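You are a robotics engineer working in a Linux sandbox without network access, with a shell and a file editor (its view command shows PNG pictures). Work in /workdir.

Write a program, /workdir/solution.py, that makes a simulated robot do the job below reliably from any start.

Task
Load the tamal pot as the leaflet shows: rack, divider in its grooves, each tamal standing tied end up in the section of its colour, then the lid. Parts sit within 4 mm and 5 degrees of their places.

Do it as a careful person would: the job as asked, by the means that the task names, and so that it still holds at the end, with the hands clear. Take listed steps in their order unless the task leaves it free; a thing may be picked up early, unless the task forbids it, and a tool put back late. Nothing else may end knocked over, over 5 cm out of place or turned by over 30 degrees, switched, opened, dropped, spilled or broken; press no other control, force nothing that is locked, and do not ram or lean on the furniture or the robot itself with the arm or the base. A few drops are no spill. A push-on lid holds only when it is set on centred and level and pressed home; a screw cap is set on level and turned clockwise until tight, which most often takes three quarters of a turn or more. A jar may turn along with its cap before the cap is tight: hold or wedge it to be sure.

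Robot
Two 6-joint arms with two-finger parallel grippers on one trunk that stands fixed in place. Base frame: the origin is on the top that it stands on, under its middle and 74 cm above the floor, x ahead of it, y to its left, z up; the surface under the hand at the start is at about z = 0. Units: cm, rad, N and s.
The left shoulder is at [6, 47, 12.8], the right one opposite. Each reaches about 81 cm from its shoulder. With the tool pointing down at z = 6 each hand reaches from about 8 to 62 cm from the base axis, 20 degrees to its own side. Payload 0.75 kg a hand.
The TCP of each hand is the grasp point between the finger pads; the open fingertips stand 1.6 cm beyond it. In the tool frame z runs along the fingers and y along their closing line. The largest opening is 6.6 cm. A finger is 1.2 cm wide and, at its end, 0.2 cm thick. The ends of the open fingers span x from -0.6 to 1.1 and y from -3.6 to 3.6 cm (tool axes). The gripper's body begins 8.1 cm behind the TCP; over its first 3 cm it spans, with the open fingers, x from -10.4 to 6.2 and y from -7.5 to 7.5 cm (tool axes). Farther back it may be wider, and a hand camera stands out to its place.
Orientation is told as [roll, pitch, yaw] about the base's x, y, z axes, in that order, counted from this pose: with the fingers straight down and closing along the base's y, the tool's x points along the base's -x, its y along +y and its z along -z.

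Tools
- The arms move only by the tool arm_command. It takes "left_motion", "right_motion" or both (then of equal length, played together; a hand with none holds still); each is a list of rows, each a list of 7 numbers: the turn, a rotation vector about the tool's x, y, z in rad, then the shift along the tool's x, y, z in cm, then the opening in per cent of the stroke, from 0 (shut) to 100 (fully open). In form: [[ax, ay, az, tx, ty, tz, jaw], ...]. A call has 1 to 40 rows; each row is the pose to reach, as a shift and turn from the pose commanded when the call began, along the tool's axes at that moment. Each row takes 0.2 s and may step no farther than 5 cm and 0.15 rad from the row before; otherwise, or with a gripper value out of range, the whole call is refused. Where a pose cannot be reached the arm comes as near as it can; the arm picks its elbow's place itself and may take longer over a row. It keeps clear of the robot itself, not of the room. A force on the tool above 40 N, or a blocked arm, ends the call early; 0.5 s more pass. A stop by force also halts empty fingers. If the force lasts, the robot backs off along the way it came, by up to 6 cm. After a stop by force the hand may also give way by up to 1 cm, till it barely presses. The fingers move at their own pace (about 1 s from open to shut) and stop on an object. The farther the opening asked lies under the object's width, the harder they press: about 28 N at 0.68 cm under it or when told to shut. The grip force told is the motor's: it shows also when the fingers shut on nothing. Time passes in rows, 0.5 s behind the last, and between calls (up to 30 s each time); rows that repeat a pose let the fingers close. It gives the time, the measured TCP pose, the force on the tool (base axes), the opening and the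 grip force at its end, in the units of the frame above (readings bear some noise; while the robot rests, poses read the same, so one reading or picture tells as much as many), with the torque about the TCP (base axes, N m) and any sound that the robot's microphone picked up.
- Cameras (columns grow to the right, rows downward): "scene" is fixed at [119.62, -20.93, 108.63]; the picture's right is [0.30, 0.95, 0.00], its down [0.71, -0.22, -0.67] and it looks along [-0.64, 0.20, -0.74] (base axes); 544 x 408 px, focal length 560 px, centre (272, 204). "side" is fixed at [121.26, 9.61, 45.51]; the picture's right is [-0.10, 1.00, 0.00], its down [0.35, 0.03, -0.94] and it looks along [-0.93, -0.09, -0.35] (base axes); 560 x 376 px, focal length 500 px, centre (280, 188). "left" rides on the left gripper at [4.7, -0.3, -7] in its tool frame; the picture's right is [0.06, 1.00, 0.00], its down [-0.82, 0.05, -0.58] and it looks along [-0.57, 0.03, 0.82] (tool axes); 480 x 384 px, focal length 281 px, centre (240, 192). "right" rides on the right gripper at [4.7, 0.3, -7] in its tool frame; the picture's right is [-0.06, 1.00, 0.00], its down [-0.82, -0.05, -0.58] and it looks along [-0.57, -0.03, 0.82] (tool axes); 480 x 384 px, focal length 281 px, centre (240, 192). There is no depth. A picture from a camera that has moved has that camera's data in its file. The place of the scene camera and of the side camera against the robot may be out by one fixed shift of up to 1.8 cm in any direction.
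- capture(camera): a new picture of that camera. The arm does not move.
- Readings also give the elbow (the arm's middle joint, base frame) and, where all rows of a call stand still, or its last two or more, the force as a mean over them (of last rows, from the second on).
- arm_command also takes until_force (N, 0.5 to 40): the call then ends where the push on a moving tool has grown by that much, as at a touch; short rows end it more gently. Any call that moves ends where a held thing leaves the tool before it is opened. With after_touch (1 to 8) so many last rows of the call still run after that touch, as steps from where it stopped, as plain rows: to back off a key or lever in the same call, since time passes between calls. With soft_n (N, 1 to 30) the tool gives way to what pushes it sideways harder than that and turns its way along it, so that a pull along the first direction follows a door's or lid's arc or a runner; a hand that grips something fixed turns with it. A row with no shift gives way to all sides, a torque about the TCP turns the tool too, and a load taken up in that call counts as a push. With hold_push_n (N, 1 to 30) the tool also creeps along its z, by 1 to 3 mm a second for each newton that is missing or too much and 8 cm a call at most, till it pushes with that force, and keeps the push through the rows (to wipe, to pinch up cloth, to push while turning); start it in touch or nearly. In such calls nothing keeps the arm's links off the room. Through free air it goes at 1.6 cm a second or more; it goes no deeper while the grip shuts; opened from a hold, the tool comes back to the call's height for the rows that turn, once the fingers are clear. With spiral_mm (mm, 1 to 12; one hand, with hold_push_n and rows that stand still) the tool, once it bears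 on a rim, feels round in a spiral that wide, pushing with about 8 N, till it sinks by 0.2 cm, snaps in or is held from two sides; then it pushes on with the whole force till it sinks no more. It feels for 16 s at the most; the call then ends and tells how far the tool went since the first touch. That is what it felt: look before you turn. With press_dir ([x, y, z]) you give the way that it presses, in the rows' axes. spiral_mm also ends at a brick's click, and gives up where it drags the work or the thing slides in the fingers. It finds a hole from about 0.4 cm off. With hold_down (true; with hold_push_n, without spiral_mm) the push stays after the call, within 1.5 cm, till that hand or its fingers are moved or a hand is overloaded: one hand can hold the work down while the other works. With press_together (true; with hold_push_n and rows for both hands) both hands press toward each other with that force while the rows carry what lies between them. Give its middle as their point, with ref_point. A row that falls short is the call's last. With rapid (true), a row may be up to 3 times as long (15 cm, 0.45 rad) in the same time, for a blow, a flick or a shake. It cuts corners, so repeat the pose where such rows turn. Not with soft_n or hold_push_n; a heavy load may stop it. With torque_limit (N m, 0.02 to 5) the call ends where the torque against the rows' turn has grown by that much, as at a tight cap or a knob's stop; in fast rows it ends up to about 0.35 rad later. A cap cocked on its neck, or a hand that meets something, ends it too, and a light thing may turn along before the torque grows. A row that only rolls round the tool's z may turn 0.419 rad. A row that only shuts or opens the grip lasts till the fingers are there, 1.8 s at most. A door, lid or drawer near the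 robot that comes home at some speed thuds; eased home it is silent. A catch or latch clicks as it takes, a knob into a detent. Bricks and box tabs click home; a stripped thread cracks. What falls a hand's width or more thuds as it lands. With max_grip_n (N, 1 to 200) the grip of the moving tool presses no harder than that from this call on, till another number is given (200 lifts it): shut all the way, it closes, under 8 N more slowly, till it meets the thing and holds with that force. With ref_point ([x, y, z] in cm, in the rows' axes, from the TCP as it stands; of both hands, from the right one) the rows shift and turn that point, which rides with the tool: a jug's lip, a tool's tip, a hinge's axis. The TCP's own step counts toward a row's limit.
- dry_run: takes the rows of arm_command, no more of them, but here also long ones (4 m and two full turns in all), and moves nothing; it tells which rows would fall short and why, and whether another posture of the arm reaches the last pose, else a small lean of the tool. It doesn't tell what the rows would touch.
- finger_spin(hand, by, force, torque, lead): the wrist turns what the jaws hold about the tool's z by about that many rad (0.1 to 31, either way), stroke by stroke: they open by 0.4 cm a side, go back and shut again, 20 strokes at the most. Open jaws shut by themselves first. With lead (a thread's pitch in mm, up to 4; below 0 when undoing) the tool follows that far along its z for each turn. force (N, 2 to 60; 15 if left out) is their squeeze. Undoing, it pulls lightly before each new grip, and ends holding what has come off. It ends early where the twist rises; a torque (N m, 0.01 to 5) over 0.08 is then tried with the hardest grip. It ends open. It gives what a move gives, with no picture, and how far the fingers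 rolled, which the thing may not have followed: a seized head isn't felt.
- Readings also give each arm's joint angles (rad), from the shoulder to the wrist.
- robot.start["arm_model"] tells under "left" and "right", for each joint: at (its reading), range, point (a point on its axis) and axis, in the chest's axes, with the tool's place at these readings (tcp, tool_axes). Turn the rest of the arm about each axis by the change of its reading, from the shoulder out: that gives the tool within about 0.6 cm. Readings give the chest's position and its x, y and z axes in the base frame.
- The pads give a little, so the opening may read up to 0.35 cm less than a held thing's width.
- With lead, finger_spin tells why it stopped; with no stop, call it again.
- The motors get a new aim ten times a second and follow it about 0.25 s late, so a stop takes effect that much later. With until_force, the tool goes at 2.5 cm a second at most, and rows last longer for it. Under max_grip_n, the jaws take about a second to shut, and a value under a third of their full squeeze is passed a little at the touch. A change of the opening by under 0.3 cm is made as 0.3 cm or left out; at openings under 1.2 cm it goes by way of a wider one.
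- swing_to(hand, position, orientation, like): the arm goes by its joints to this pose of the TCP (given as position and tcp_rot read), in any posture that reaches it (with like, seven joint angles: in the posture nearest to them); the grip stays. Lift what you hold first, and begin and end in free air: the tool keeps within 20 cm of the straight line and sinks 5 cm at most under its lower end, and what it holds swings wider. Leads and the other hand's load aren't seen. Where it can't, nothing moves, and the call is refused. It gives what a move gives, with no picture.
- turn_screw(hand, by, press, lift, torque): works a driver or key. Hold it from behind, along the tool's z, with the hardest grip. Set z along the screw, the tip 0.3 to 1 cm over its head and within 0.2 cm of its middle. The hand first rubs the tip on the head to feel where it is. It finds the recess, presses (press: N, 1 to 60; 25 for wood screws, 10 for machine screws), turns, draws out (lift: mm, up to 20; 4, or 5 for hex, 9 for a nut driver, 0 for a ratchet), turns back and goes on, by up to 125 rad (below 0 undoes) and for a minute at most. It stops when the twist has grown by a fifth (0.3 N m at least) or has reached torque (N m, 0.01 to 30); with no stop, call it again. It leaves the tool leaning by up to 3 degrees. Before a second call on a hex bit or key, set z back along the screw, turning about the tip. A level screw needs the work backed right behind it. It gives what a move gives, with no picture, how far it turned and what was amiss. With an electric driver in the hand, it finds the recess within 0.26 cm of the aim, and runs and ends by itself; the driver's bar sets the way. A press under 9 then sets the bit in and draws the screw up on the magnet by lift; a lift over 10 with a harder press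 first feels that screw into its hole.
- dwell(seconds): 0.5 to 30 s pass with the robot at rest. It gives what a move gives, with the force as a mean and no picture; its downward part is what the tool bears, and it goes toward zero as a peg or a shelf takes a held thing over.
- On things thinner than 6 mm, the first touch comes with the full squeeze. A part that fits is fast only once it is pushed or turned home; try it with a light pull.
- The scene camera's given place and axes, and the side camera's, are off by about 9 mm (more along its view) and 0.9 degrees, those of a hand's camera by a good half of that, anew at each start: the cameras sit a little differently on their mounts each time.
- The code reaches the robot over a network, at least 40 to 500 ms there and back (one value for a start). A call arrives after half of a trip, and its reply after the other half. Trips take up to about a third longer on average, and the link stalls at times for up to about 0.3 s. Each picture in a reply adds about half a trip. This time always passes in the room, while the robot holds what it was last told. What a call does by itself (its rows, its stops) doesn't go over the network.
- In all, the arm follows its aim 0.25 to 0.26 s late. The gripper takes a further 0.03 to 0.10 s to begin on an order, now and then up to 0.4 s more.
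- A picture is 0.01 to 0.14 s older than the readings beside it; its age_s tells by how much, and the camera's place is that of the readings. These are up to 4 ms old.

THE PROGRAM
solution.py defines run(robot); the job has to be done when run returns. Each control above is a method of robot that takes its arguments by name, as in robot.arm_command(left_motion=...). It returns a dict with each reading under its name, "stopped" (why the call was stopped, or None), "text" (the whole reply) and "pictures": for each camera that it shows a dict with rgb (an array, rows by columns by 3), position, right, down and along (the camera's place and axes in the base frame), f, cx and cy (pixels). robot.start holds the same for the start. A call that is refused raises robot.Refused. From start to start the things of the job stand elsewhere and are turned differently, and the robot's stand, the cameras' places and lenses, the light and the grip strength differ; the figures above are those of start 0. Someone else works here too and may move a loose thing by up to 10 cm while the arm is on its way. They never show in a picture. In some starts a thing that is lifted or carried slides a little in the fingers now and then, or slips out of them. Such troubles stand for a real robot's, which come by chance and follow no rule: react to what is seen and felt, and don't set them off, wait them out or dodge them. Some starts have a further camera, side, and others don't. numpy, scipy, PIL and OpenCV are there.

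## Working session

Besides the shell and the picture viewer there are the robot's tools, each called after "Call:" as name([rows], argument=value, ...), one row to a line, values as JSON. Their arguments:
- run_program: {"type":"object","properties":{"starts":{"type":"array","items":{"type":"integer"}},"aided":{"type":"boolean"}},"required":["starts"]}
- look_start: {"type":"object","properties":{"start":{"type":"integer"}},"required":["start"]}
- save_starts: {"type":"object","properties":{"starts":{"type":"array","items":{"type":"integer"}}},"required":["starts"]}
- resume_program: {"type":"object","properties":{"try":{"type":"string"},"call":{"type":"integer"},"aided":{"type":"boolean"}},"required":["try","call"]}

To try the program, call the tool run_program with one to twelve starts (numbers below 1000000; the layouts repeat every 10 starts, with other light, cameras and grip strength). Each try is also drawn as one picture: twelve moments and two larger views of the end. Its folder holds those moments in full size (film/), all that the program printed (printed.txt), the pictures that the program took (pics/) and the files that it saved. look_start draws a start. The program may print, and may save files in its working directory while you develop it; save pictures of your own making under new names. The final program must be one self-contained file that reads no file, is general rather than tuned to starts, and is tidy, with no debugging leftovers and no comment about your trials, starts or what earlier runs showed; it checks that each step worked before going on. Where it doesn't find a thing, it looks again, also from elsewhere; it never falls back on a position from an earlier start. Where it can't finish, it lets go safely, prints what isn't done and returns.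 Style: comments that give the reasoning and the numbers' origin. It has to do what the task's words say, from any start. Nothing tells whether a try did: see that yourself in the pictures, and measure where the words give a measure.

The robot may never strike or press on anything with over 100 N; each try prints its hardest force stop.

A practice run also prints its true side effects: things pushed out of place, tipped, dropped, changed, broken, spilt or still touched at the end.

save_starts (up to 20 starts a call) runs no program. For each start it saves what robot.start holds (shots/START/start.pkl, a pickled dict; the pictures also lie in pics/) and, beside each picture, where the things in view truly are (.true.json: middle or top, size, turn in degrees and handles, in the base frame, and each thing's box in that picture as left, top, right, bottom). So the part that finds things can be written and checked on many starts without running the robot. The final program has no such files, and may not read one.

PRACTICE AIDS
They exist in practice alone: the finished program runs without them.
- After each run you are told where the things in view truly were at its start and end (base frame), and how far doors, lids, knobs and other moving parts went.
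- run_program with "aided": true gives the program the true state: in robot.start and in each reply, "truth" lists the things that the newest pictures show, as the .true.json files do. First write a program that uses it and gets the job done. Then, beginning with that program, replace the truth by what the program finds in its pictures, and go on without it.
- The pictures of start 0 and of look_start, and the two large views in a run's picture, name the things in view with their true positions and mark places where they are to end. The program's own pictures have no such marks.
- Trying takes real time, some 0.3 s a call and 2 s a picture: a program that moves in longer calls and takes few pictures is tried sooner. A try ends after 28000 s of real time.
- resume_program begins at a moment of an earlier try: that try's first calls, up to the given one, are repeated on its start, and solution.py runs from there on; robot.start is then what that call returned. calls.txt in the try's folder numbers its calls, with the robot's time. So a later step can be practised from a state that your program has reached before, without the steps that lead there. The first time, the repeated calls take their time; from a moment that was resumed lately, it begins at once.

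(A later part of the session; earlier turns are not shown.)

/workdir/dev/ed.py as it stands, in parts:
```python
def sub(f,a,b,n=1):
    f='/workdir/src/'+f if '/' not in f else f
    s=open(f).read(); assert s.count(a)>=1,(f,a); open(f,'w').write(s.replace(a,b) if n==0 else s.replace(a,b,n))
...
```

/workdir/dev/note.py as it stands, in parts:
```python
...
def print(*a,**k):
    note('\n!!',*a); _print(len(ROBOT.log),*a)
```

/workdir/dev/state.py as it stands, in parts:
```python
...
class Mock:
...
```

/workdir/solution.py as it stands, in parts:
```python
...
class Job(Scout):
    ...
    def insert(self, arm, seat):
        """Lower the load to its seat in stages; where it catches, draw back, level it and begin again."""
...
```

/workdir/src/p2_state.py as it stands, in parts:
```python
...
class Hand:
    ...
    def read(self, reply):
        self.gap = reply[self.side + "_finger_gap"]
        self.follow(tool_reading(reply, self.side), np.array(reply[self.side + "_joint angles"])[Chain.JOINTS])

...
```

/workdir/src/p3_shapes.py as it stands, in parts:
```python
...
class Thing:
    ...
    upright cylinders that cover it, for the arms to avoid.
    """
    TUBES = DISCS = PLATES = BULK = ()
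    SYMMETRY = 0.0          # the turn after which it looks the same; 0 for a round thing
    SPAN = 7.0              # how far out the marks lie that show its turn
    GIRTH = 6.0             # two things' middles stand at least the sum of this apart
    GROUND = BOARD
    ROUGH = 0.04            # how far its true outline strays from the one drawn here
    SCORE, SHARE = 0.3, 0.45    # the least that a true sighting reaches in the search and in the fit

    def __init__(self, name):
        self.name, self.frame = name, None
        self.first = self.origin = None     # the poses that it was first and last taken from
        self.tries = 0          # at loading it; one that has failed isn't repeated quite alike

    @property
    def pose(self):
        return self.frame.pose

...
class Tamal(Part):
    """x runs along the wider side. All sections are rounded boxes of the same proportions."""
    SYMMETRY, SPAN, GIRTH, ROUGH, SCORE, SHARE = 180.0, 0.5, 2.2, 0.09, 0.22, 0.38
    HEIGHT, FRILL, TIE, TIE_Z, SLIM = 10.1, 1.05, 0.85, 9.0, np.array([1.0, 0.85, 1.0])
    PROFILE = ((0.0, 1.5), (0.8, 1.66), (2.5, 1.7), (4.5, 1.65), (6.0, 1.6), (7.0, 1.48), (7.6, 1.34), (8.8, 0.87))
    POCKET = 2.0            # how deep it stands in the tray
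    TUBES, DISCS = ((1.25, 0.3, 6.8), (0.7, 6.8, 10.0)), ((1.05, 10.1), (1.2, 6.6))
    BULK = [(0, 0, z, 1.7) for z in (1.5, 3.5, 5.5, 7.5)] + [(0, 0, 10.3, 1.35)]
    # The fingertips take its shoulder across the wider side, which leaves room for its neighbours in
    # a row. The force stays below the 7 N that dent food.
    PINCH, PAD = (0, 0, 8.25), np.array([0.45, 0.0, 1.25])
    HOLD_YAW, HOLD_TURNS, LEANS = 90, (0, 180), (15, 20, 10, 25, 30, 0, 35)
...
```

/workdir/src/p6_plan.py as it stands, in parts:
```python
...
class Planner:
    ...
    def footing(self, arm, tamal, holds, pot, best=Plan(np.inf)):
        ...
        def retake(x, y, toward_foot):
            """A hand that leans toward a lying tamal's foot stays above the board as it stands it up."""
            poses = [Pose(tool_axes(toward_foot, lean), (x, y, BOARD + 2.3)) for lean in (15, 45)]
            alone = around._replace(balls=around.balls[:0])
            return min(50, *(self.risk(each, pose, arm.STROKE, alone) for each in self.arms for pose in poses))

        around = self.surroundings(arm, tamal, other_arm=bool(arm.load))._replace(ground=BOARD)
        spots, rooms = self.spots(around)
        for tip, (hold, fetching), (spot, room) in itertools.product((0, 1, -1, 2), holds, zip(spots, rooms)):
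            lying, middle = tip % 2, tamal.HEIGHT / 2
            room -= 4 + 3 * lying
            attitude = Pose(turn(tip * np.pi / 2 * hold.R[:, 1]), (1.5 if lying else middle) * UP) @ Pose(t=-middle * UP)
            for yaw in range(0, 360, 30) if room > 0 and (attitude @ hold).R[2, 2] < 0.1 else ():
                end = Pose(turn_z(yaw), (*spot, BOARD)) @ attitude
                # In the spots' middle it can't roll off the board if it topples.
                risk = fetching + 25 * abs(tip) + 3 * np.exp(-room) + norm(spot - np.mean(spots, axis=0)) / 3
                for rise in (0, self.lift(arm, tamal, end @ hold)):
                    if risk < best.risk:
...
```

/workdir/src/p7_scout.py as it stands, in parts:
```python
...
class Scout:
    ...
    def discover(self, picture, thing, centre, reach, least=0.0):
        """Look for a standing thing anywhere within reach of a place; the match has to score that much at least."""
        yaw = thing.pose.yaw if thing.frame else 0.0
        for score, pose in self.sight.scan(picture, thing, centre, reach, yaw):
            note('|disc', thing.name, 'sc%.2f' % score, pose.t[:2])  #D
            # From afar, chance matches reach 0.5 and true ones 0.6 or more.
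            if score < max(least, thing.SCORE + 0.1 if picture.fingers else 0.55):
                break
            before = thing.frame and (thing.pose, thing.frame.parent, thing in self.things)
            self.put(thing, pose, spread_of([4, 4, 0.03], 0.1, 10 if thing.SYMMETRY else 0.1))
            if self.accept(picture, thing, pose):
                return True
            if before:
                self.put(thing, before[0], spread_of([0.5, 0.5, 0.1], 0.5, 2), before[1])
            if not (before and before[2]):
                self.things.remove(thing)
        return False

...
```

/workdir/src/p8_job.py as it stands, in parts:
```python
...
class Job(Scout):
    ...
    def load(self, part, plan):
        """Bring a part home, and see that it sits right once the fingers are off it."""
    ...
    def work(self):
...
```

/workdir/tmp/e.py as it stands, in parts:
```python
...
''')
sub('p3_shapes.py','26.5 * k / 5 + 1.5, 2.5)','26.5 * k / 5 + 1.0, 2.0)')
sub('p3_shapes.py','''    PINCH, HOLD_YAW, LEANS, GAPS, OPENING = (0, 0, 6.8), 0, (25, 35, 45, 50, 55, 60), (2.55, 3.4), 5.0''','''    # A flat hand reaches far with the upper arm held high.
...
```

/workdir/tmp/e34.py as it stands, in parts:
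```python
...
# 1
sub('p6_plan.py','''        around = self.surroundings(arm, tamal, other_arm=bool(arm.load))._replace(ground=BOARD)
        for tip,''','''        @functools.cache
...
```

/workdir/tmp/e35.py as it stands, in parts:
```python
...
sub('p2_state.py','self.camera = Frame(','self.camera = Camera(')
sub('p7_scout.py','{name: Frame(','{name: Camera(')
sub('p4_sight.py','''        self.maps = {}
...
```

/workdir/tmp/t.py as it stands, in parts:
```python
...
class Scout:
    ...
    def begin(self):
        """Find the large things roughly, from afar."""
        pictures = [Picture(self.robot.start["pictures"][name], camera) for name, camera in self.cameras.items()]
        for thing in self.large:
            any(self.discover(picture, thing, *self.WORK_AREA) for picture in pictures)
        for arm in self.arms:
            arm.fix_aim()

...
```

View /workdir/tmp/m.png

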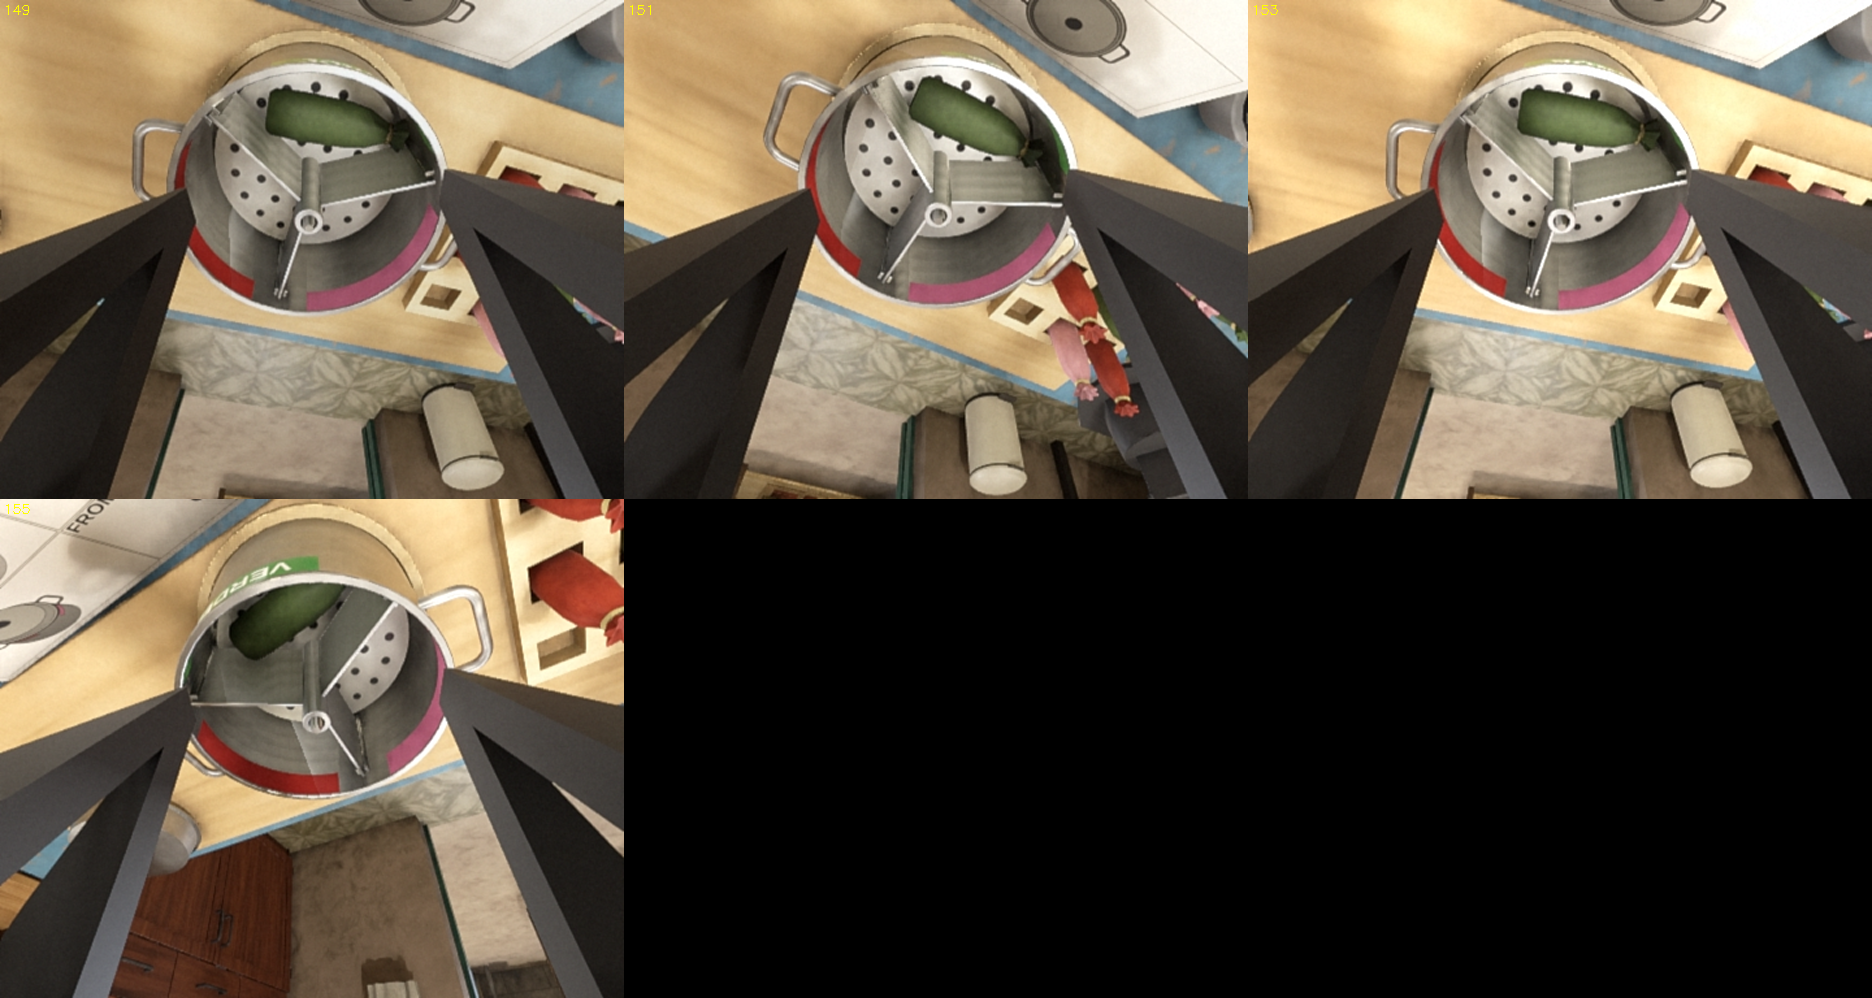

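```bash
cd /workdir && cat > tmp/disc_stat.py <<'E'
import glob,re,collections
rows=collections.defaultdict(list)
for d in sorted(glob.glob('runs/*')):
    for f in ('notes.txt','printed.txt'):
        try: L=open(d+'/'+f).read().split('\n')
        except: continue
        hit=False
        for l in L:
            if l.startswith('0 ') or 'glance' in l: continue
            for m in re.finditer(r'\|disc (rack|divider|lid|pot|leaflet) sc([\d.]+) \[\s*([-\d.]+)\s+([-\d.]+)\s*\]( \w+ sh([\d.]+) su[\d.]+ (REJ)?)?',l):
                hit=True
                if m.group(6) and not m.group(7): rows[m.group(1)].append((float(m.group(2)),float(m.group(6)),d[5:],m.group(3),m.group(4)))
        if hit: break
for k,v in rows.items():
    print(k,len(v))
    for r in sorted(v): print('   ',r)
E
python3 tmp/disc_stat.py | cut -c1-80 | head -90
```

```text
rack 17
    (0.42, 0.47, '051_start0', '36.97', '7.36')
    (0.42, 0.5, '051_start0', '39.69', '-4.32')
    (0.42, 0.53, '051_start0', '41.58', '0.56')
    (0.42, 0.55, '051_start0', '39.51', '-4.3')
    (0.43, 0.49, '051_start0', '36.89', '7.72')
    (0.43, 0.52, '051_start0', '40.44', '-0.27')
    (0.44, 0.45, '051_start0', '38.61', '6.07')
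    (0.44, 0.45, '051_start0', '39.9', '-0.21')
    (0.44, 0.56, '051_start0', '40.17', '-0.12')
    (0.44, 0.58, '051_start0', '39.97', '0.63')
    (0.45, 0.47, '051_start0', '30.97', '-12.51')
    (0.45, 0.57, '051_start0', '38.78', '5.8')
    (0.75, 0.94, '041_start145', '43.43', '-17.26')
    (0.75, 0.96, '045_start5', '43.56', '-17.59')
    (0.76, 0.93, '046_start5', '43.59', '-17.71')
    (0.76, 0.95, '041_start140', '42.7', '-18.21')
    (0.77, 0.94, '041_start144', '43.24', '-17.38')
pot 3
    (0.61, 0.74, '046_start5', '28.59', '-2.74')
    (0.61, 0.74, '051_start5', '28.62', '-2.74')
    (0.62, 0.76, '045_start5', '28.67', '-2.78')
lid 3
    (0.72, 0.9, '046_start0', '62.36', '-16.39')
    (0.72, 0.9, '051_start5', '63.41', '-16.06')
    (0.73, 0.9, '051_start5', '63.26', '-16.21')
divider 3
    (0.64, 0.83, '051_start6', '48.93', '5.12')
    (0.65, 0.88, '051_start6', '49.01', '5.66')
    (0.68, 0.89, '051_start6', '47.74', '8.36')
```

```bash
cd /workdir && grep -nE "^==|^!!|hunt|down" runs/051_start6/notes.txt | sed -E 's/\|see [^|]*//g' | cut -c1-230 | sed -n '1,70p'
```

```text
11:== rack risk 0.3 right yaw 60 lean 25 seat 150 [ 42.51 -17.83   1.2 ]
27:== divider risk 2.8 left yaw -75 lean 30 seat 180 [50.41  1.42  1.2 ]
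34:!! STOP stopped in row 7 (left hand): the held thing left the tool
37:!! Beginning anew: the left arm was stopped in row 7 (left hand): the held thing left the tool.
40:== divider risk 2.2 left yaw -74 lean 30 seat 180 [48.97  5.06  1.19]
46:!! STOP stopped in row 6 (left hand): the held thing left the tool
49:!! Beginning anew: the left arm was stopped in row 6 (left hand): the held thing left the tool.
52:== divider risk 2.4 left yaw -74 lean 25 seat 180 [49.01  5.54  1.19]
59:!! STOP stopped in row 7 (left hand): the held thing left the tool
62:!! Beginning anew: the left arm was stopped in row 7 (left hand): the held thing left the tool.
65:== divider risk 2.2 left yaw -80 lean 25 seat 180 [47.65  8.21  1.19]
88:== green tamal risk 5.3 left yaw -135 lean 35 seat 180 [22.49 19.9   1.21]
99:== green tamal risk 4.5 left yaw 45 lean 30 seat 0 [ 3.97 18.43  1.22]
106:!! INJECT green tamal [20.2  1.4 15.1]
109:!! Beginning anew: injected slip.
114:211 |hunt green tamal sc0.58 [30.57  4.74  4.26] axis [-0.95 -0.13  0.28]
119:220 |hunt green tamal sc0.59 [30.57  4.74  4.26] axis [-0.95 -0.13  0.28] 
120:== UNLOAD green tamal left lean 35 [22.57 20.06  1.21] -44.24063749239649
128:!! INJECT green tamal [23.4 15.4 19.5]
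131:!! Beginning anew: injected slip.
136:245 |hunt green tamal sc0.61 [25.03 12.52  2.32] axis [ 0.96 -0.29  0.02]
140:253 |hunt green tamal sc0.58 [30.56  4.8   4.24] axis [-0.95 -0.13  0.28] 
141:== UNLOAD divider left lean 30 [50.4   1.44  1.19] -14.788796854396587
152:276 |load sc0.46 ang2 [-0.17  0.    0.1 ] divider sh0.66 su1.2  |down [-0.04 -0.05  0.25] 1.884765184342408
157:287 |hunt green tamal sc0.56 [30.5   5.01  4.26] axis [-0.94 -0.18  0.28]
159:== UNLOAD rack right lean 35 [ 42.65 -17.84   1.2 ] 105.55551372502039
168:311 |load sc0.62 ang0 [-0. -0. -0.] rack sh0.88 su0.8  |down [-0.01  0.1   0.18] 0.18320731970175497
173:322 |hunt green tamal sc0.64 [ 38.1  -23.41   5.39] axis [-0.17  0.98 -0.05]
175:== RESCUE green tamal risk 70.1 right lean 120 at 2.2 tool [-0.08  0.45 -0.89] end [51.57 -6.28 11.3 ] 180.0 [ 0.75  0.43 -0.5 ]
185:349 |swing sc0.60 tilt 177 |load sc0.60 ang0 [-0.13  0.    0.05] green tamal sh0.77 su0.9  |down [ 0.03 -0.01  0.33] 0.6678983116873033
190:361 |hunt green tamal sc0.71 [52.03 -5.68 11.62] axis [-0.01 -0.01 -1.  ] 
191:== RESCUE green tamal risk 58.1 right lean 135 at 2.3 tool [ 0.56  0.41 -0.72] end [51.57 -6.3  11.3 ] 180.0 [ 0.35  0.61 -0.71]
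196:!! STOP stopped in row 9 (right hand): the held thing left the tool
199:!! Beginning anew: the right arm was stopped in row 9 (right hand): the held thing left the tool.
204:383 |hunt green tamal sc0.71 [51.83 -5.76 11.53] axis [ 0.02  0.01 -1.  ] 
205:== RESCUE green tamal risk 58.0 right lean 135 at 2.3 tool [ 0.57  0.44 -0.69] end [51.56 -6.32 11.3 ] 180.0 [ 0.35  0.61 -0.71]
214:406 |swing sc0.59 tilt 178 |load sc0.59 ang1 [ 0.07  0.   -0.07] green tamal sh0.80 su1.6  |down [0.1  0.33 0.26] 1.31540988104155
219:417 |hunt green tamal sc0.72 [51.4  -6.23 11.6 ] axis [ 0.03 -0.02 -1.  ] 
220:== RESCUE green tamal risk 57.9 right lean 135 at 2.3 tool [ 0.38  0.6  -0.71] end [51.58 -6.33 11.3 ] 180.0 [ 0.35  0.61 -0.71]
229:441 |swing sc0.60 tilt 176 |load sc0.60 ang0 [-0.08  0.    0.06] green tamal sh0.81 su0.8  |down [0.02 0.25 0.2 ] 0.2821945410378902
234:452 |hunt green tamal sc0.72 [51.83 -6.48 11.56] axis [-0.01  0.02 -1.  ] 
235:== RESCUE green tamal risk 57.9 right lean 135 at 2.3 tool [ 0.36  0.61 -0.7 ] end [51.57 -6.34 11.3 ] 180.0 [ 0.35  0.61 -0.71]
244:473 |swing sc0.59 tilt 178 |load sc0.58 ang0 [-0.    0.    0.42] green tamal sh0.74 su1.2  |down [0.09 0.16 0.26] 1.3117452027079717
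249:484 |hunt green tamal sc0.71 [51.76 -6.13 11.6 ] axis [ 0.02 -0.01 -1.  ] 
250:== RESCUE green tamal risk 57.9 right lean 135 at 2.3 tool [ 0.37  0.6  -0.71] end [51.58 -6.34 11.3 ] 180.0 [ 0.35  0.61 -0.71]
259:505 |swing sc0.58 tilt 177 |load sc0.59 ang3 [ 0. -0. -0.] green tamal sh0.75 su0.8  |down [0.16 0.22 0.43] 0.6691782494094369
264:516 |hunt green tamal sc0.73 [51.64 -6.3  11.65] axis [ 0.01  0.01 -1.  ] 
265:== RESCUE green tamal risk 57.9 right lean 135 at 2.3 tool [ 0.52  0.49 -0.7 ] end [51.56 -6.37 11.3 ] 180.0 [ 0.35  0.61 -0.71]
274:536 |swing sc0.62 tilt 179 |load sc0.62 ang0 [-0.  0.  0.] green tamal sh0.86 su1.3  |down [-0.03  0.11  0.33] 0.5303177916067777
279:548 |hunt green tamal sc0.71 [51.69 -6.2  11.6 ] axis [ 0.01 -0.   -1.  ] 
280:== RESCUE green tamal risk 57.9 right lean 135 at 2.3 tool [ 0.36  0.61 -0.71] end [51.56 -6.38 11.3 ] 180.0 [ 0.35  0.61 -0.71]
289:569 |swing sc0.62 tilt 176 |load sc0.62 ang2 [-0. -0.  0.] green tamal sh0.84 su1.2  |down [-0.    0.22  0.36] 1.1479182239857157
294:580 |hunt green tamal sc0.70 [51.47 -6.32 11.45] axis [ 0.05  0.01 -1.  ] 
295:== RESCUE green tamal risk 57.9 right lean 135 at 2.3 tool [ 0.34  0.65 -0.68] end [51.56 -6.38 11.3 ] 180.0 [ 0.35  0.61 -0.71]
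304:601 |swing sc0.57 tilt 175 |load sc0.58 ang4 [ 0.15  0.   -0.14] green tamal sh0.81 su1.1  |down [0.22 0.47 0.41] 2.209092239197657
309:612 |hunt green tamal sc0.72 [51.82 -6.27 11.68] axis [-0.  0. -1.] 
310:== RESCUE green tamal risk 58.0 right lean 135 at 2.3 tool [ 0.26  0.66 -0.7 ] end [51.56 -6.39 11.3 ] 180.0 [ 0.35  0.61 -0.71]
319:632 |swing sc0.62 tilt 178 |load sc0.62 ang0 [-0.07 -0.    0.07] green tamal sh0.83 su1.3  |down [0.14 0.18 0.2 ] 0.544001543910732
324:643 |hunt green tamal sc0.71 [51.5  -6.44 11.46] axis [ 0.04  0.02 -1.  ] 
325:== RESCUE green tamal risk 57.9 right lean 135 at 2.3 tool [ 0.33  0.65 -0.68] end [51.55 -6.4  11.3 ] 180.0 [ 0.35  0.61 -0.71]
334:664 |swing sc0.57 tilt 177 |load sc0.57 ang2 [-0.28 -0.   -0.01] green tamal sh0.75 su1.6  |down [0.18 0.37 0.55] 2.7494933931758174
339:676 |hunt green tamal sc0.73 [51.55 -6.27 11.55] axis [-0. -0. -1.] 
340:== RESCUE green tamal risk 58.3 right lean 135 at 2.3 tool [ 0.54  0.46 -0.71] end [51.54 -6.41 11.3 ] 180.0 [ 0.35  0.61 -0.71]
349:696 |swing sc0.61 tilt 178 |load sc0.61 ang0 [-0.07  0.    0.07] green tamal sh0.83 su0.8  |down [0.08 0.11 0.34] 0.496830355234928
354:707 |hunt green tamal sc0.70 [51.5  -6.48 11.59] axis [ 0.01  0.04 -1.  ] 
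355:== RESCUE green tamal risk 57.8 right lean 135 at 2.3 tool [ 0.36  0.64 -0.68] end [51.55 -6.41 11.3 ] 180.0 [ 0.35  0.61 -0.71]
364:727 |swing sc0.58 tilt 177 |load sc0.59 ang3 [ 0.07  0.   -0.07] green tamal sh0.78 su0.8  |down [0.16 0.24 0.64] 0.7780337362601548
369:739 |hunt green tamal sc0.72 [51.78 -6.12 11.58] axis [ 0.02 -0.02 -1.  ] 
370:== RESCUE green tamal risk 58.4 right lean 135 at 2.3 tool [ 0.31  0.63 -0.71] end [51.54 -6.42 11.3 ] 180.0 [ 0.35  0.61 -0.71]
375:!! STOP stopped in row 9 (right hand): the held thing left the tool
```

```bash
cd /workdir && cp -r src tmp/src_v51 && cat dev/ed.py mk.sh final.sh && python3 - <<'E'
import sys; sys.path.insert(0,'dev'); from ed import *
sub('p3_shapes.py','''    SCORE, SHARE = 0.3, 0.45    # the least that a true sighting reaches in the search and in the fit
''','''    SCORE, SHARE = 0.3, 0.45    # the least that a true sighting reaches in the search and in the fit
    CHANCE = 0.5            # more than a false one scores anywhere in a hand camera's picture
''')
sub('p3_shapes.py','''    SYMMETRY, SPAN, GIRTH, ROUGH, SCORE, SHARE = 180.0, 0.5, 2.2, 0.09, 0.22, 0.38
''','''    SYMMETRY, SPAN, GIRTH, ROUGH, SCORE, SHARE, CHANCE = 180.0, 0.5, 2.2, 0.09, 0.22, 0.38, 0.32
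''')
sub('p7_scout.py','thing.SCORE + 0.1 if picture.fingers else 0.55','thing.CHANCE if picture.fingers else 0.55')
sub('p6_plan.py','''        for tip, (hold, fetching), (spot, room) in itertools.product((0, 1, -1, 2), holds, zip(spots, rooms)):
''','''        tips = (0, 1, -1) if tamal.pose.tilt > 150 and not arm.load else (0, 1, -1, 2)
        for tip, (hold, fetching), (spot, room) in itertools.product(tips, holds, zip(spots, rooms)):
''')
E
./mk.sh && cp solution.py tmp/dev52.py && cat > tmp/r1.py <<'E'
import sys; sys.path.insert(0,'/workdir/dev'); import state
G,job,D=state.get(sys.argv[1],int(sys.argv[2]),'/workdir/tmp/dev52.py',quiet=False)
E
OPENBLAS_NUM_THREADS=1 python3 tmp/r1.py 051_start0 75 | tail -8 | cut -c1-600
```

```text
def sub(f,a,b,n=1):
    f='/workdir/src/'+f if '/' not in f else f
    s=open(f).read(); assert s.count(a)>=1,(f,a); open(f,'w').write(s.replace(a,b) if n==0 else s.replace(a,b,n))
def between(f,a,b,new):
    f='/workdir/src/'+f if '/' not in f else f
    s=open(f).read(); i=s.index(a); j=s.index(b,i) if b else len(s); open(f,'w').write(s[:i]+new+s[j:])
#!/bin/sh
# mk.sh [file...]: sources + given files + logging wrapper
cd /workdir; cat src/p[1-9]*.py "$@" dev/note.py dev/wrap.py > solution.py
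#!/bin/sh
# the clean program: sources without the debug lines
cd /workdir; cat src/p[0-9]*.py | grep -v '#D$' > solution.py
TROUBLE 
!! Beginning anew: the right arm was stopped in row 8 (right hand): the held thing left the tool.62 Beginning anew: the right arm was stopped in row 8 (right hand): the held thing left the tool.

64 |glance pot 0.70 |glance divider 0.72 |glance lid 0.75 |glance leaflet 0.76
67 |disc rack sc0.37 [26.33 11.18] |see d0.33 sc0.75  pot sh0.96 su0.9  |see d0.29 sc0.34  red tamal sh0.00 su0.0 REJ |see d0.29 sc0.11 red tamal NO
69 |disc rack sc0.38 [24.87 11.41] |see d0.17 sc0.74  pot sh0.96 su0.5  |see d0.29 sc0.00 red tamal NO |see d0.29 sc0.68  red tamal sh0.83 su1.6 
71 |disc rack sc0.35 [26.29 11.32] |see d0.17 sc0.75  pot sh0.97 su0.5  |see d0.28 sc0.32  red tamal sh0.00 su0.0 REJ |see d0.10 sc0.14 red tamal NO
73 |disc rack sc0.43 [40.44 -0.27] |see d0.28 sc0.74  pot sh0.94 su1.1  |see d0.29 sc0.37  red tamal sh0.65 su1.4  |see d0.10 sc0.67  red tamal sh0.79 su2.4  |hunt rack sc0.76 [27.72 -0.93  1.64] axis [0. 0. 1.]DIVERGED at 75 capture capture
```

```bash
cd /workdir && cat dev/freeze.py dev/thaw.py dev/wrap.py dev/faults_pot.py dev/faults.py; ls tmp/*.py | tr '\n' ' '
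```

```text
"""freeze.py RUN CALL: replays a logged try and writes tmp/st_RUN_CALL.py, a snippet that restores the job's state"""
import sys,pickle,io,base64,zlib
sys.path.insert(0,'/workdir/dev'); import state
name,n=sys.argv[1],int(sys.argv[2])
G,job,D=state.get(name,n)
assert len(G['ROBOT'].log)==n,len(G['ROBOT'].log)
for a in job.arms: a.__dict__.pop('reply',None)
class P(pickle.Pickler):
    def persistent_id(s,o):
        if o is G['ROBOT']: return 'ROBOT'
        if isinstance(o,type) and G.get(o.__name__) is o and o.__module__=='builtins': return o.__name__
b=io.BytesIO(); P(b).dump(job)
open(f'/workdir/tmp/st_{name}_{n}.py','w').write('\n_STATE=%r\n'%base64.b64encode(zlib.compress(b.getvalue())).decode())
print('ok',len(b.getvalue()),[p.name for p in job.done])

# ---- development only: go on from a frozen state
def thaw(robot):
    import pickle,io,base64,zlib
    class U(pickle.Unpickler):
        def persistent_load(s,k): return robot if k=='ROBOT' else globals()[k]
    job=U(io.BytesIO(zlib.decompress(base64.b64decode(_STATE)))).load()
    if 'upgrade' in globals(): upgrade(job)
    return job
def run(robot):
    job=thaw(robot)
    if 'experiment' in globals(): return experiment(job)
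    try: job.work()
    except Missing as missing: print(f"Giving up: {missing}.")
    job.finish()


# ---- development wrapper: logs every call so that it can be replayed offline
import pickle as _pk, time as _tm, traceback as _tb
class _Logged:
    def __init__(s,robot): s._r=robot; s.start=robot.start; s.Refused=robot.Refused; s.log=[]
    def __getattr__(s,name):
        f=getattr(s._r,name)
        def call(**kw):
            try: r=f(**kw)
            except s.Refused as e:
                s.log.append((name,kw,'REFUSED '+str(e))); print('REFUSED',name,str(e)[:120]); raise
            s.log.append((name,kw,r))
            if r.get('stopped'): print('STOP',r['stopped'].split(';')[0])
            return r
        return call
_run=run
def run(robot):
    global ROBOT
    ROBOT=L=_Logged(robot); t=_tm.process_time()
    try: _run(L)
    except Exception: print(_tb.format_exc())
    finally:
        print('calls',len(L.log),'cpu %.0f'%(_tm.process_time()-t))
        open('notes.txt','w').write(''.join(_notes)+'\n')
        _pk.dump(dict(start=dict(robot.start),log=[(n,k,r if isinstance(r,str) else dict(r)) for n,k,r in L.log]),open('log.pkl','wb'))


# ---- development only: let go of a load on purpose, to exercise the recovery
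_rng=None; _faults=[]
_travel=Scout.travel
P_NEAR,P_FAR,P_STEEL,MOST=0.0,0.45,0.0,2
def _faulty_travel(self,arm,goal):
    global _rng
    if _rng is None: _rng=np.random.default_rng(int(abs(sum(self.robot.start['left_position']))*1000+abs(sum(self.robot.start['pictures']['scene']['position']))*1000))
    part=arm.load
    if not part or len(_faults)>=MOST or part in _faults: return _travel(self,arm,goal)
    angles=self.planner.way(arm,goal,12.0); u=_rng.random(); k=None
    far=np.array([norm((arm.chain.forward(q)[0].t-arm.chain.forward(angles[0])[0].t)[:2]) for q in angles])
    if isinstance(part,Tamal):
        if u<P_NEAR: k=int(np.argmax(far>_rng.uniform(0.3,2.5)))
        elif u<P_NEAR+P_FAR: k=int(np.argmax(far>far.max()*_rng.uniform(0.7,0.99)))
    elif u<P_STEEL: k=int(len(angles)*_rng.uniform(0.1,0.45))
    if k is None: return arm.drive(angles)
    _faults.append(part)
    arm.drive(angles[:k+1])
    print('INJECT',part.name,part.pose.t.round(1))
    arm.opening=arm.hand.gap+1.3; arm.send([arm.aim]*4)
    arm.opening=0.0; arm.send([arm.aim]*4)
    arm.fix_aim()
    raise Failed('injected slip')
Scout.travel=_faulty_travel


# ---- development only: let go of a load on purpose, to exercise the recovery
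_rng=None; _faults=[]
_travel=Scout.travel
P_NEAR,P_FAR,P_STEEL,MOST=0.05,0.4,0.0,3
def _faulty_travel(self,arm,goal):
    global _rng
    if _rng is None: _rng=np.random.default_rng(int(abs(sum(self.robot.start['left_position']))*1000+abs(sum(self.robot.start['pictures']['scene']['position']))*1000))
    part=arm.load
    if not part or len(_faults)>=MOST or part in _faults: return _travel(self,arm,goal)
    angles=self.planner.way(arm,goal,12.0); u=_rng.random(); k=None
    far=np.array([norm((arm.chain.forward(q)[0].t-arm.chain.forward(angles[0])[0].t)[:2]) for q in angles])
    if isinstance(part,Tamal):
        if u<P_NEAR: k=int(np.argmax(far>_rng.uniform(0.3,2.5)))
        elif u<P_NEAR+P_FAR: k=int(np.argmax(far>far.max()*_rng.uniform(0.3,0.99)))
    elif u<P_STEEL: k=int(len(angles)*_rng.uniform(0.1,0.45))
    if k is None: return arm.drive(angles)
    _faults.append(part)
    arm.drive(angles[:k+1])
    print('INJECT',part.name,part.pose.t.round(1))
    arm.opening=arm.hand.gap+1.3; arm.send([arm.aim]*4)
    arm.opening=0.0; arm.send([arm.aim]*4)
    arm.fix_aim()
    raise Failed('injected slip')
Scout.travel=_faulty_travel
tmp/a.py tmp/c4.py tmp/cloud.py tmp/cmp.py tmp/cover.py tmp/cover2.py tmp/cover3.py tmp/dev52.py tmp/disc_stat.py tmp/e.py tmp/e1.py tmp/e2.py tmp/e3.py tmp/e34.py tmp/e35.py tmp/e36.py tmp/e4.py tmp/final_v30.py tmp/final_v39.py tmp/final_v47.py tmp/fing.py tmp/fing2.py tmp/fing3.py tmp/fing4.py tmp/hunttest.py tmp/lidocc.py tmp/lidroom.py tmp/mapview.py tmp/new.py tmp/noway.py tmp/pal.py tmp/paltest.py tmp/pics.py tmp/pinkview.py tmp/plane.py tmp/plans.py tmp/q.py tmp/r1.py tmp/raw19.py tmp/replay21.py tmp/ringtest.py tmp/rp.py tmp/rr.py tmp/s.py tmp/selfc.py tmp/shares.py tmp/st_041_start145_233.py tmp/st_046_start14_351.py tmp/st_046_start6_460.py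 tmp/st_046_start9_425.py tmp/su.py tmp/t.py tmp/tone.py tmp/unused.py tmp/w1.py tmp/wd.py tmp/wd2.py tmp/woodtrace.py tmp/x1.py tmp/yawtest.py 
```

```bash
cd /workdir && mkdir -p tmp/hunts && cat > dev/collect.py <<'E'
"""collect.py RUN [upto]: replays a try and pickles the inputs of each hunt, with the truth, to tmp/hunts/"""
import sys,pickle,io,contextlib,copy
sys.path.insert(0,'/workdir/dev'); import state
name=sys.argv[1]; upto=int(sys.argv[2]) if len(sys.argv)>2 else 10**6
G,D=state.load(name); G['ECHO']=False
M=G['ROBOT']=state.Mock(D,upto); job=G['Job'](M)
class P(pickle.Pickler):
    def persistent_id(s,o):
        if o is M: return 'ROBOT'
        if isinstance(o,type) and G.get(o.__name__) is o: return o.__name__
hunt=G['Sight'].hunt
def hook(self,pictures,part,centre,reach):
    pics=[]
    for p in pictures:
        q=copy.copy(p); q.__dict__.pop('husks',None); q.maps={'clear':p.maps['clear']}; pics.append(q)
    truth={}
    for n,k,r in M.log[-8:]:
        if isinstance(r,dict) and r.get('truth'):
            for t in r['truth']: truth[str(t.get('name'))+str(t.get('id',''))+str(t.get('middle'))]=t
    rep=[a.__dict__.pop('reply',None) for a in job.arms]
    b=io.BytesIO(); P(b).dump((job,pics,part,centre,reach,list(truth.values())))
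    for a,r in zip(job.arms,rep): a.reply=r
    open(f'/workdir/tmp/hunts/{name}_{len(M.log):04d}.pkl','wb').write(b.getvalue())
    return hunt(self,pictures,part,centre,reach)
G['Sight'].hunt=hook
with contextlib.redirect_stdout(io.StringIO()):
    try: job.begin(); job.work()
    except (state.End,G['Missing']): pass
print(name,'done',len(M.log))
E
export OPENBLAS_NUM_THREADS=1; (python3 dev/collect.py 051_start9 200; python3 dev/collect.py 051_start2; python3 dev/collect.py 051_start14) > tmp/c1.log 2>&1 &
(python3 dev/collect.py 051_start6 385; python3 dev/collect.py 051_start5) > tmp/c2.log 2>&1 &
for r in 5 2 14; do echo "--- $r"; grep -nE "^==|^!!|hunt|down" runs/051_start$r/notes.txt | sed -E 's/\|see [^|]*//g' | grep -vE "^[0-9]+:== (green|red|pink) tamal" | cut -c1-200; done; python3 - <<'E'
import pickle
D=pickle.load(open('runs/051_start9/log.pkl','rb'))
print(D['log'][148][2]['truth'][:4])
E
```

```text
--- 5
7:!! Beginning anew: the right hand's camera doesn't show the pot and its fingers as it should.
17:== rack risk 0.3 right yaw 61 lean 25 seat 150 [ 43.6  -17.74   1.2 ]
24:!! Beginning anew: the rack has slid too far to be put in.
27:62 |load sc0.61 ang0 [ 0.09 -0.   -0.04] rack sh0.90 su2.2  |down [ 0.09  0.08 -0.03] 0.1071289693812655
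30:== rack risk 0.2 right yaw 60 lean 25 seat 150 [ 43.53 -17.8    1.2 ]
50:== divider risk 3.3 left yaw -75 lean 30 seat 180 [51.23  1.65  1.2 ]
89:!! INJECT green tamal [23.  -0.5 15.3]
92:!! Beginning anew: injected slip.
97:202 |hunt green tamal sc0.56 [26.17 -1.17  4.82] axis [-0.02 -0.68  0.73] 
98:== RESCUE green tamal risk 98.9 right lean 45 at 9.0 tool [-0.36  0.04 -0.93] end [ 45.45 -12.93   1.2 ] 0.0 [-0.18  0.68 -0.71]
103:!! Beginning anew: the fingers didn't close on the green tamal.
108:226 |hunt green tamal sc0.55 [25.82 -1.    5.01] axis [-0.18 -0.62  0.76] 
109:== RESCUE green tamal risk 66.9 right lean 30 at 8.9 tool [-0.11  0.24 -0.96] end [ 45.45 -12.93   1.2 ] 0.0 [-0.13  0.48 -0.87]
119:252 |swing sc0.60 tilt 3 |load sc0.61 ang3 [ 0.02  0.   -0.1 ] green tamal sh0.77 su2.0  |down [ 0.29 -0.07  0.45] 2.7130872535970485
124:263 |hunt green tamal sc0.59 [ 44.12 -17.73   1.51] axis [-0.06 -0.02  1.  ]
145:!! INJECT green tamal [25.  -2.3 15.5]
148:!! Beginning anew: injected slip.
153:316 |hunt green tamal sc0.58 [23.75 -6.71  4.93] axis [0.47 0.4  0.78] 
154:== RESCUE green tamal risk 66.4 right lean 45 at 9.0 tool [ 0.04  0.13 -0.99] end [47.38 -8.05  1.2 ] 0.0 [ 0.18  0.68 -0.71]
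159:!! STOP stopped in row 8 (right hand): the held thing left the tool
162:!! Beginning anew: the right arm was stopped in row 8 (right hand): the held thing left the tool.
167:337 |hunt green tamal sc0.54 [27.79 -1.78  4.6 ] axis [-0.05 -0.15  0.99] 
168:== RESCUE green tamal risk 12.0 left lean 45 at 7.9 tool [-0.19 -0.55 -0.81] end [46.66  5.07  1.2 ] 0.0 [ 0.35 -0.61 -0.71]
172:!! Beginning anew: the green tamal is no longer where it was.
177:353 |hunt green tamal sc0.56 [27.79 -1.78  4.45] axis [-0.05 -0.15  0.99] 
178:== RESCUE green tamal risk 12.4 left lean 45 at 7.9 tool [-0.19 -0.55 -0.81] end [46.66  5.07  1.2 ] 0.0 [ 0.35 -0.61 -0.71]
188:375 |load sc0.66 ang1 [-0.25 -0.    0.16] green tamal sh0.59 su1.5  |down [ 0.06  0.17 -0.19] 1.7202060343520553
193:387 |hunt green tamal sc0.63 [45.88  6.58  1.41] axis [ 0.04 -0.04  1.  ]
281:== lid risk 1.5 right yaw 30 lean 45 seat 134 [ 63.54 -16.11   1.19]
288:!! STOP stopped in row 10 (right hand): the held thing left the tool
291:!! Beginning anew: the right arm was stopped in row 10 (right hand): the held thing left the tool.
294:== lid risk 1.4 right yaw 30 lean 45 seat 134 [ 63.47 -15.96   1.2 ]
301:!! STOP stopped in row 9 (right hand): the held thing left the tool
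304:!! Beginning anew: the right arm was stopped in row 9 (right hand): the held thing left the tool.
307:== lid risk 1.2 right yaw 30 lean 45 seat 134 [ 63.33 -16.19   1.2 ]
319:!! The pot is loaded and closed. 
320:!! calls 635 cpu 394
--- 2
12:== rack risk 0.3 right yaw 59 lean 25 seat 150 [ 42.75 -17.75   1.2 ]
31:== divider risk 3.3 left yaw -76 lean 30 seat 180 [50.79  1.33  1.2 ]
78:!! INJECT green tamal [24.1 -1.6 15.5]
81:!! Beginning anew: injected slip.
86:170 |hunt green tamal sc0.57 [21.23 -0.54 11.82] axis [ 0.35 -0.13 -0.93]
91:179 |hunt green tamal sc0.59 [21.27 -0.8  11.99] axis [ 0.33 -0.1  -0.94] 
92:== UNLOAD green tamal left lean 35 [23.47 20.11  1.2 ] 134.9877503206617
103:201 |load sc0.71 ang2 [-0.11  0.    0.2 ] green tamal sh0.70 su1.8  |down [ 0.21 -0.11  0.02] 1.0825056556226207
108:212 |hunt green tamal sc0.60 [21.19 -0.62 11.94] axis [ 0.34 -0.14 -0.93]
112:220 |hunt green tamal sc0.60 [23.62 20.1   1.5 ] axis [-0.03  0.03  1.  ] 
113:== UNLOAD divider left lean 30 [50.94  1.29  1.2 ] -15.794084185513178
124:243 |load sc0.41 ang1 [ 0.14 -0.01  0.26] divider sh0.76 su2.0  |down [ 0.33 -0.27  0.13] 0.7990309211374339
129:254 |hunt green tamal sc0.61 [21.43 -0.56 11.44] axis [ 0.41 -0.2  -0.89]
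131:== RESCUE green tamal risk 48.5 right lean 135 at 2.3 tool [-0.34 -0.05 -0.94] end [ 42.95 -22.74   2.7 ] 90.0 [ 0.    0.71 -0.71]
141:279 |swing sc0.45 tilt 90 |load sc0.50 ang0 [ 0.42 -0.   -0.15] green tamal sh0.55 su1.3  |down [-0.06  0.22  0.15] 0.22657553401271022
146:290 |hunt green tamal sc0.69 [ 43.18 -15.38   2.71] axis [-0.04 -1.   -0.01] 
147:== RESCUE green tamal risk 9.9 right lean 45 at 4.2 tool [ 0.03  0.71 -0.7 ] end [ 39.85 -13.57   1.2 ] 0.0 [-0.35  0.61 -0.71]
157:313 |swing sc0.54 tilt 1 |load sc0.55 ang0 [-0.01  0.    0.28] green tamal sh0.70 su0.4  |down [-0.23 -0.03 -0.1 ] 0.2650930452095206
162:325 |hunt green tamal sc0.58 [ 39.66 -13.74   1.54] axis [-0.01 -0.    1.  ]
164:== divider risk 3.1 left yaw -76 lean 30 seat 180 [51.35  1.15  1.15]
214:!! INJECT green tamal [24.  -0.6 15.6]
217:!! Beginning anew: injected slip.
223:456 |load sc0.70 ang1 [-0.09 -0.    0.03] green tamal sh0.84 su0.6  |down [-0.08 -0.13 -0.17] 0.3842553667946941
228:468 |hunt green tamal sc0.59 [14.19 19.49  1.39] axis [-0.03  0.03  1.  ]
237:!! STOP stopped in row 6 (left hand): the held thing left the tool
240:!! Beginning anew: the left arm was stopped in row 6 (left hand): the held thing left the tool.
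245:493 |hunt green tamal sc0.58 [14.15 19.52  1.28] axis [0.   0.01 1.  ] 
298:!! STOP stopped in row 7 (left hand): the held thing left the tool
301:!! Beginning anew: the left arm was stopped in row 7 (left hand): the held thing left the tool.
306:608 |hunt pink tamal sc0.63 [19.04 24.34  1.15] axis [ 0.01 -0.01  1.  ] 
344:== lid risk 1.8 right yaw 45 lean 50 seat 135 [ 62.97 -16.77   1.21]
358:!! The pot is loaded and closed. 
359:!! calls 712 cpu 418
--- 14
12:== rack risk 0.3 right yaw 60 lean 25 seat 150 [ 42.92 -17.65   1.2 ]
17:!! Beginning anew: the rack is no longer where it was.
20:== rack risk 0.3 right yaw 58 lean 25 seat 150 [ 46.12 -13.82   1.2 ]
38:== divider risk 2.8 left yaw -74 lean 30 seat 180 [50.78  1.85  1.19]
87:!! INJECT green tamal [22.  -1.1 15.8]
90:!! Beginning anew: injected slip.
95:184 |hunt green tamal sc0.49 [21.45 -0.09  5.06] axis [ 0.03 -0.18  0.98]
99:192 |hunt green tamal sc0.35 [21.42 -0.83 12.27] axis [-0.18  0.78  0.6 ]
103:200 |hunt green tamal sc0.49 [21.6  -0.17  4.89] axis [ 0.03 -0.19  0.98]
107:208 |hunt green tamal sc0.50 [21.53 -0.05  4.6 ] axis [ 0.03 -0.19  0.98] 
108:== RESCUE green tamal risk 13.2 left lean 30 at 7.9 tool [ 0.44 -0.   -0.9 ] end [46.15  5.26  1.2 ] 0.0 [ 0.43 -0.25 -0.87]
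113:!! STOP stopped in row 7 (left hand): the held thing left the tool
116:!! Beginning anew: the left arm was stopped in row 7 (left hand): the held thing left the tool.
121:231 |hunt green tamal sc0.47 [21.46  0.05  5.22] axis [-0.01 -0.16  0.99]
125:239 |hunt green tamal sc0.50 [21.4   0.14  5.47] axis [-0.02 -0.17  0.99]
129:247 |hunt green tamal sc0.49 [21.26 -0.01  5.14] axis [ 0.02 -0.14  0.99]
133:255 |hunt green tamal sc0.49 [21.22  0.35  5.02] axis [ 0.02 -0.18  0.98] 
134:== RESCUE green tamal risk 8.9 left lean 60 at 8.0 tool [ 0.18 -0.75 -0.63] end [46.15  5.26  1.2 ] 0.0 [-0.   -0.87 -0.5 ]
146:!! STOP stopped in row 4 (left hand): the held thing left the tool
149:!! Beginning anew: the left arm was stopped in row 4 (left hand): the held thing left the tool.
154:292 |hunt green tamal sc0.73 [45.39  7.04  2.49] axis [-0.61  0.79 -0.04] 
155:== RESCUE green tamal risk 7.5 left lean 45 at 4.2 tool [ 0.45 -0.58 -0.68] end [46.15  5.26  1.2 ] 0.0 [-0.   -0.71 -0.71]
165:319 |swing sc0.59 tilt 1 |load sc0.59 ang1 [ 0.07 -0.   -0.07] green tamal sh0.60 su0.8  |down [-0.01  0.07 -0.26] 0.24170797222467955
170:331 |hunt green tamal sc0.60 [46.26  5.16  1.39] axis [ 0. -0.  1.]
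191:!! INJECT red tamal [28.8  0.2 16.7]
194:!! Beginning anew: injected slip.
199:382 |hunt red tamal sc0.53 [29.66 -0.11 11.75] axis [0.51 0.75 0.42] 
200:== RESCUE red tamal risk 8.0 left lean 45 at 4.2 tool [-0.06 -0.39 -0.92] end [46.15  5.25  1.2 ] 0.0 [-0.18 -0.68 -0.71]
210:403 |swing sc0.50 tilt 90 |load sc0.50 ang0 [ 0.18  0.   -0.08] red tamal sh0.75 su0.4  |down [ 0.02 -0.03 -0.13] 0.2315115381408449
215:415 |hunt red tamal sc0.72 [50.8   3.01  2.83] axis [-0.97  0.25 -0.05] 
216:== RESCUE red tamal risk 11.4 left lean 60 at 4.3 tool [ 0.47 -0.35 -0.81] end [46.15  5.26  1.2 ] 0.0 [ 0.22 -0.84 -0.5 ]
226:438 |swing sc0.66 tilt 89 |load sc0.66 ang1 [0.1  0.   0.18] red tamal sh0.68 su0.3  |down [ 0.11 -0.04  0.44] 0.33717803476361025
231:450 |hunt red tamal sc0.75 [48.44  0.29  2.2 ] axis [-0.29  0.95 -0.07] 
232:== RESCUE red tamal risk 7.7 left lean 60 at 4.3 tool [ 0.17 -0.53 -0.83] end [46.15  5.26  1.2 ] 0.0 [-0.   -0.87 -0.5 ]
242:474 |swing sc0.70 tilt 0 |load sc0.70 ang0 [-0.05 -0.    0.09] red tamal sh0.81 su0.4  |down [ 0.06 -0.03  0.1 ] 0.42179765449933465
247:486 |hunt red tamal sc0.71 [46.15  5.25  1.5 ] axis [0. 0. 1.]
333:== lid risk 1.3 right yaw 30 lean 45 seat 135 [ 63.29 -15.86   1.19]
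347:!! The pot is loaded and closed. 
348:!! calls 673 cpu 464
[{'name': 'steaming rack', 'centre': [27.8, -1.1, 7.9], 'size': [15.5, 15.3, 12.5], 'yaw': 136.0, 'tilt': 0, 'foot_top_z': [1.6, 14.1]}, {'name': 'pot divider', 'centre': [25.9, -0.6, 8.8], 'size': [14.6, 12.7, 9.2], 'yaw': -105.0, 'tilt': 0, 'foot_top_z': [4.2, 13.4]}, {'name': 'green tamal', 'centre': [13.4, 19.1, 6.4], 'size': [3.6, 2.8, 10.4], 'yaw': 135.0, 'tilt': 0, 'foot_top_z': [1.2, 11.6]}, {'name': 'green tamal', 'centre': [24.1, -3.6, 5.5], 'size': [3.6, 2.8, 10.4], 'yaw': -130.0, 'tilt': 91, 'foot_top_z': [4.0, 7.0]}]
```

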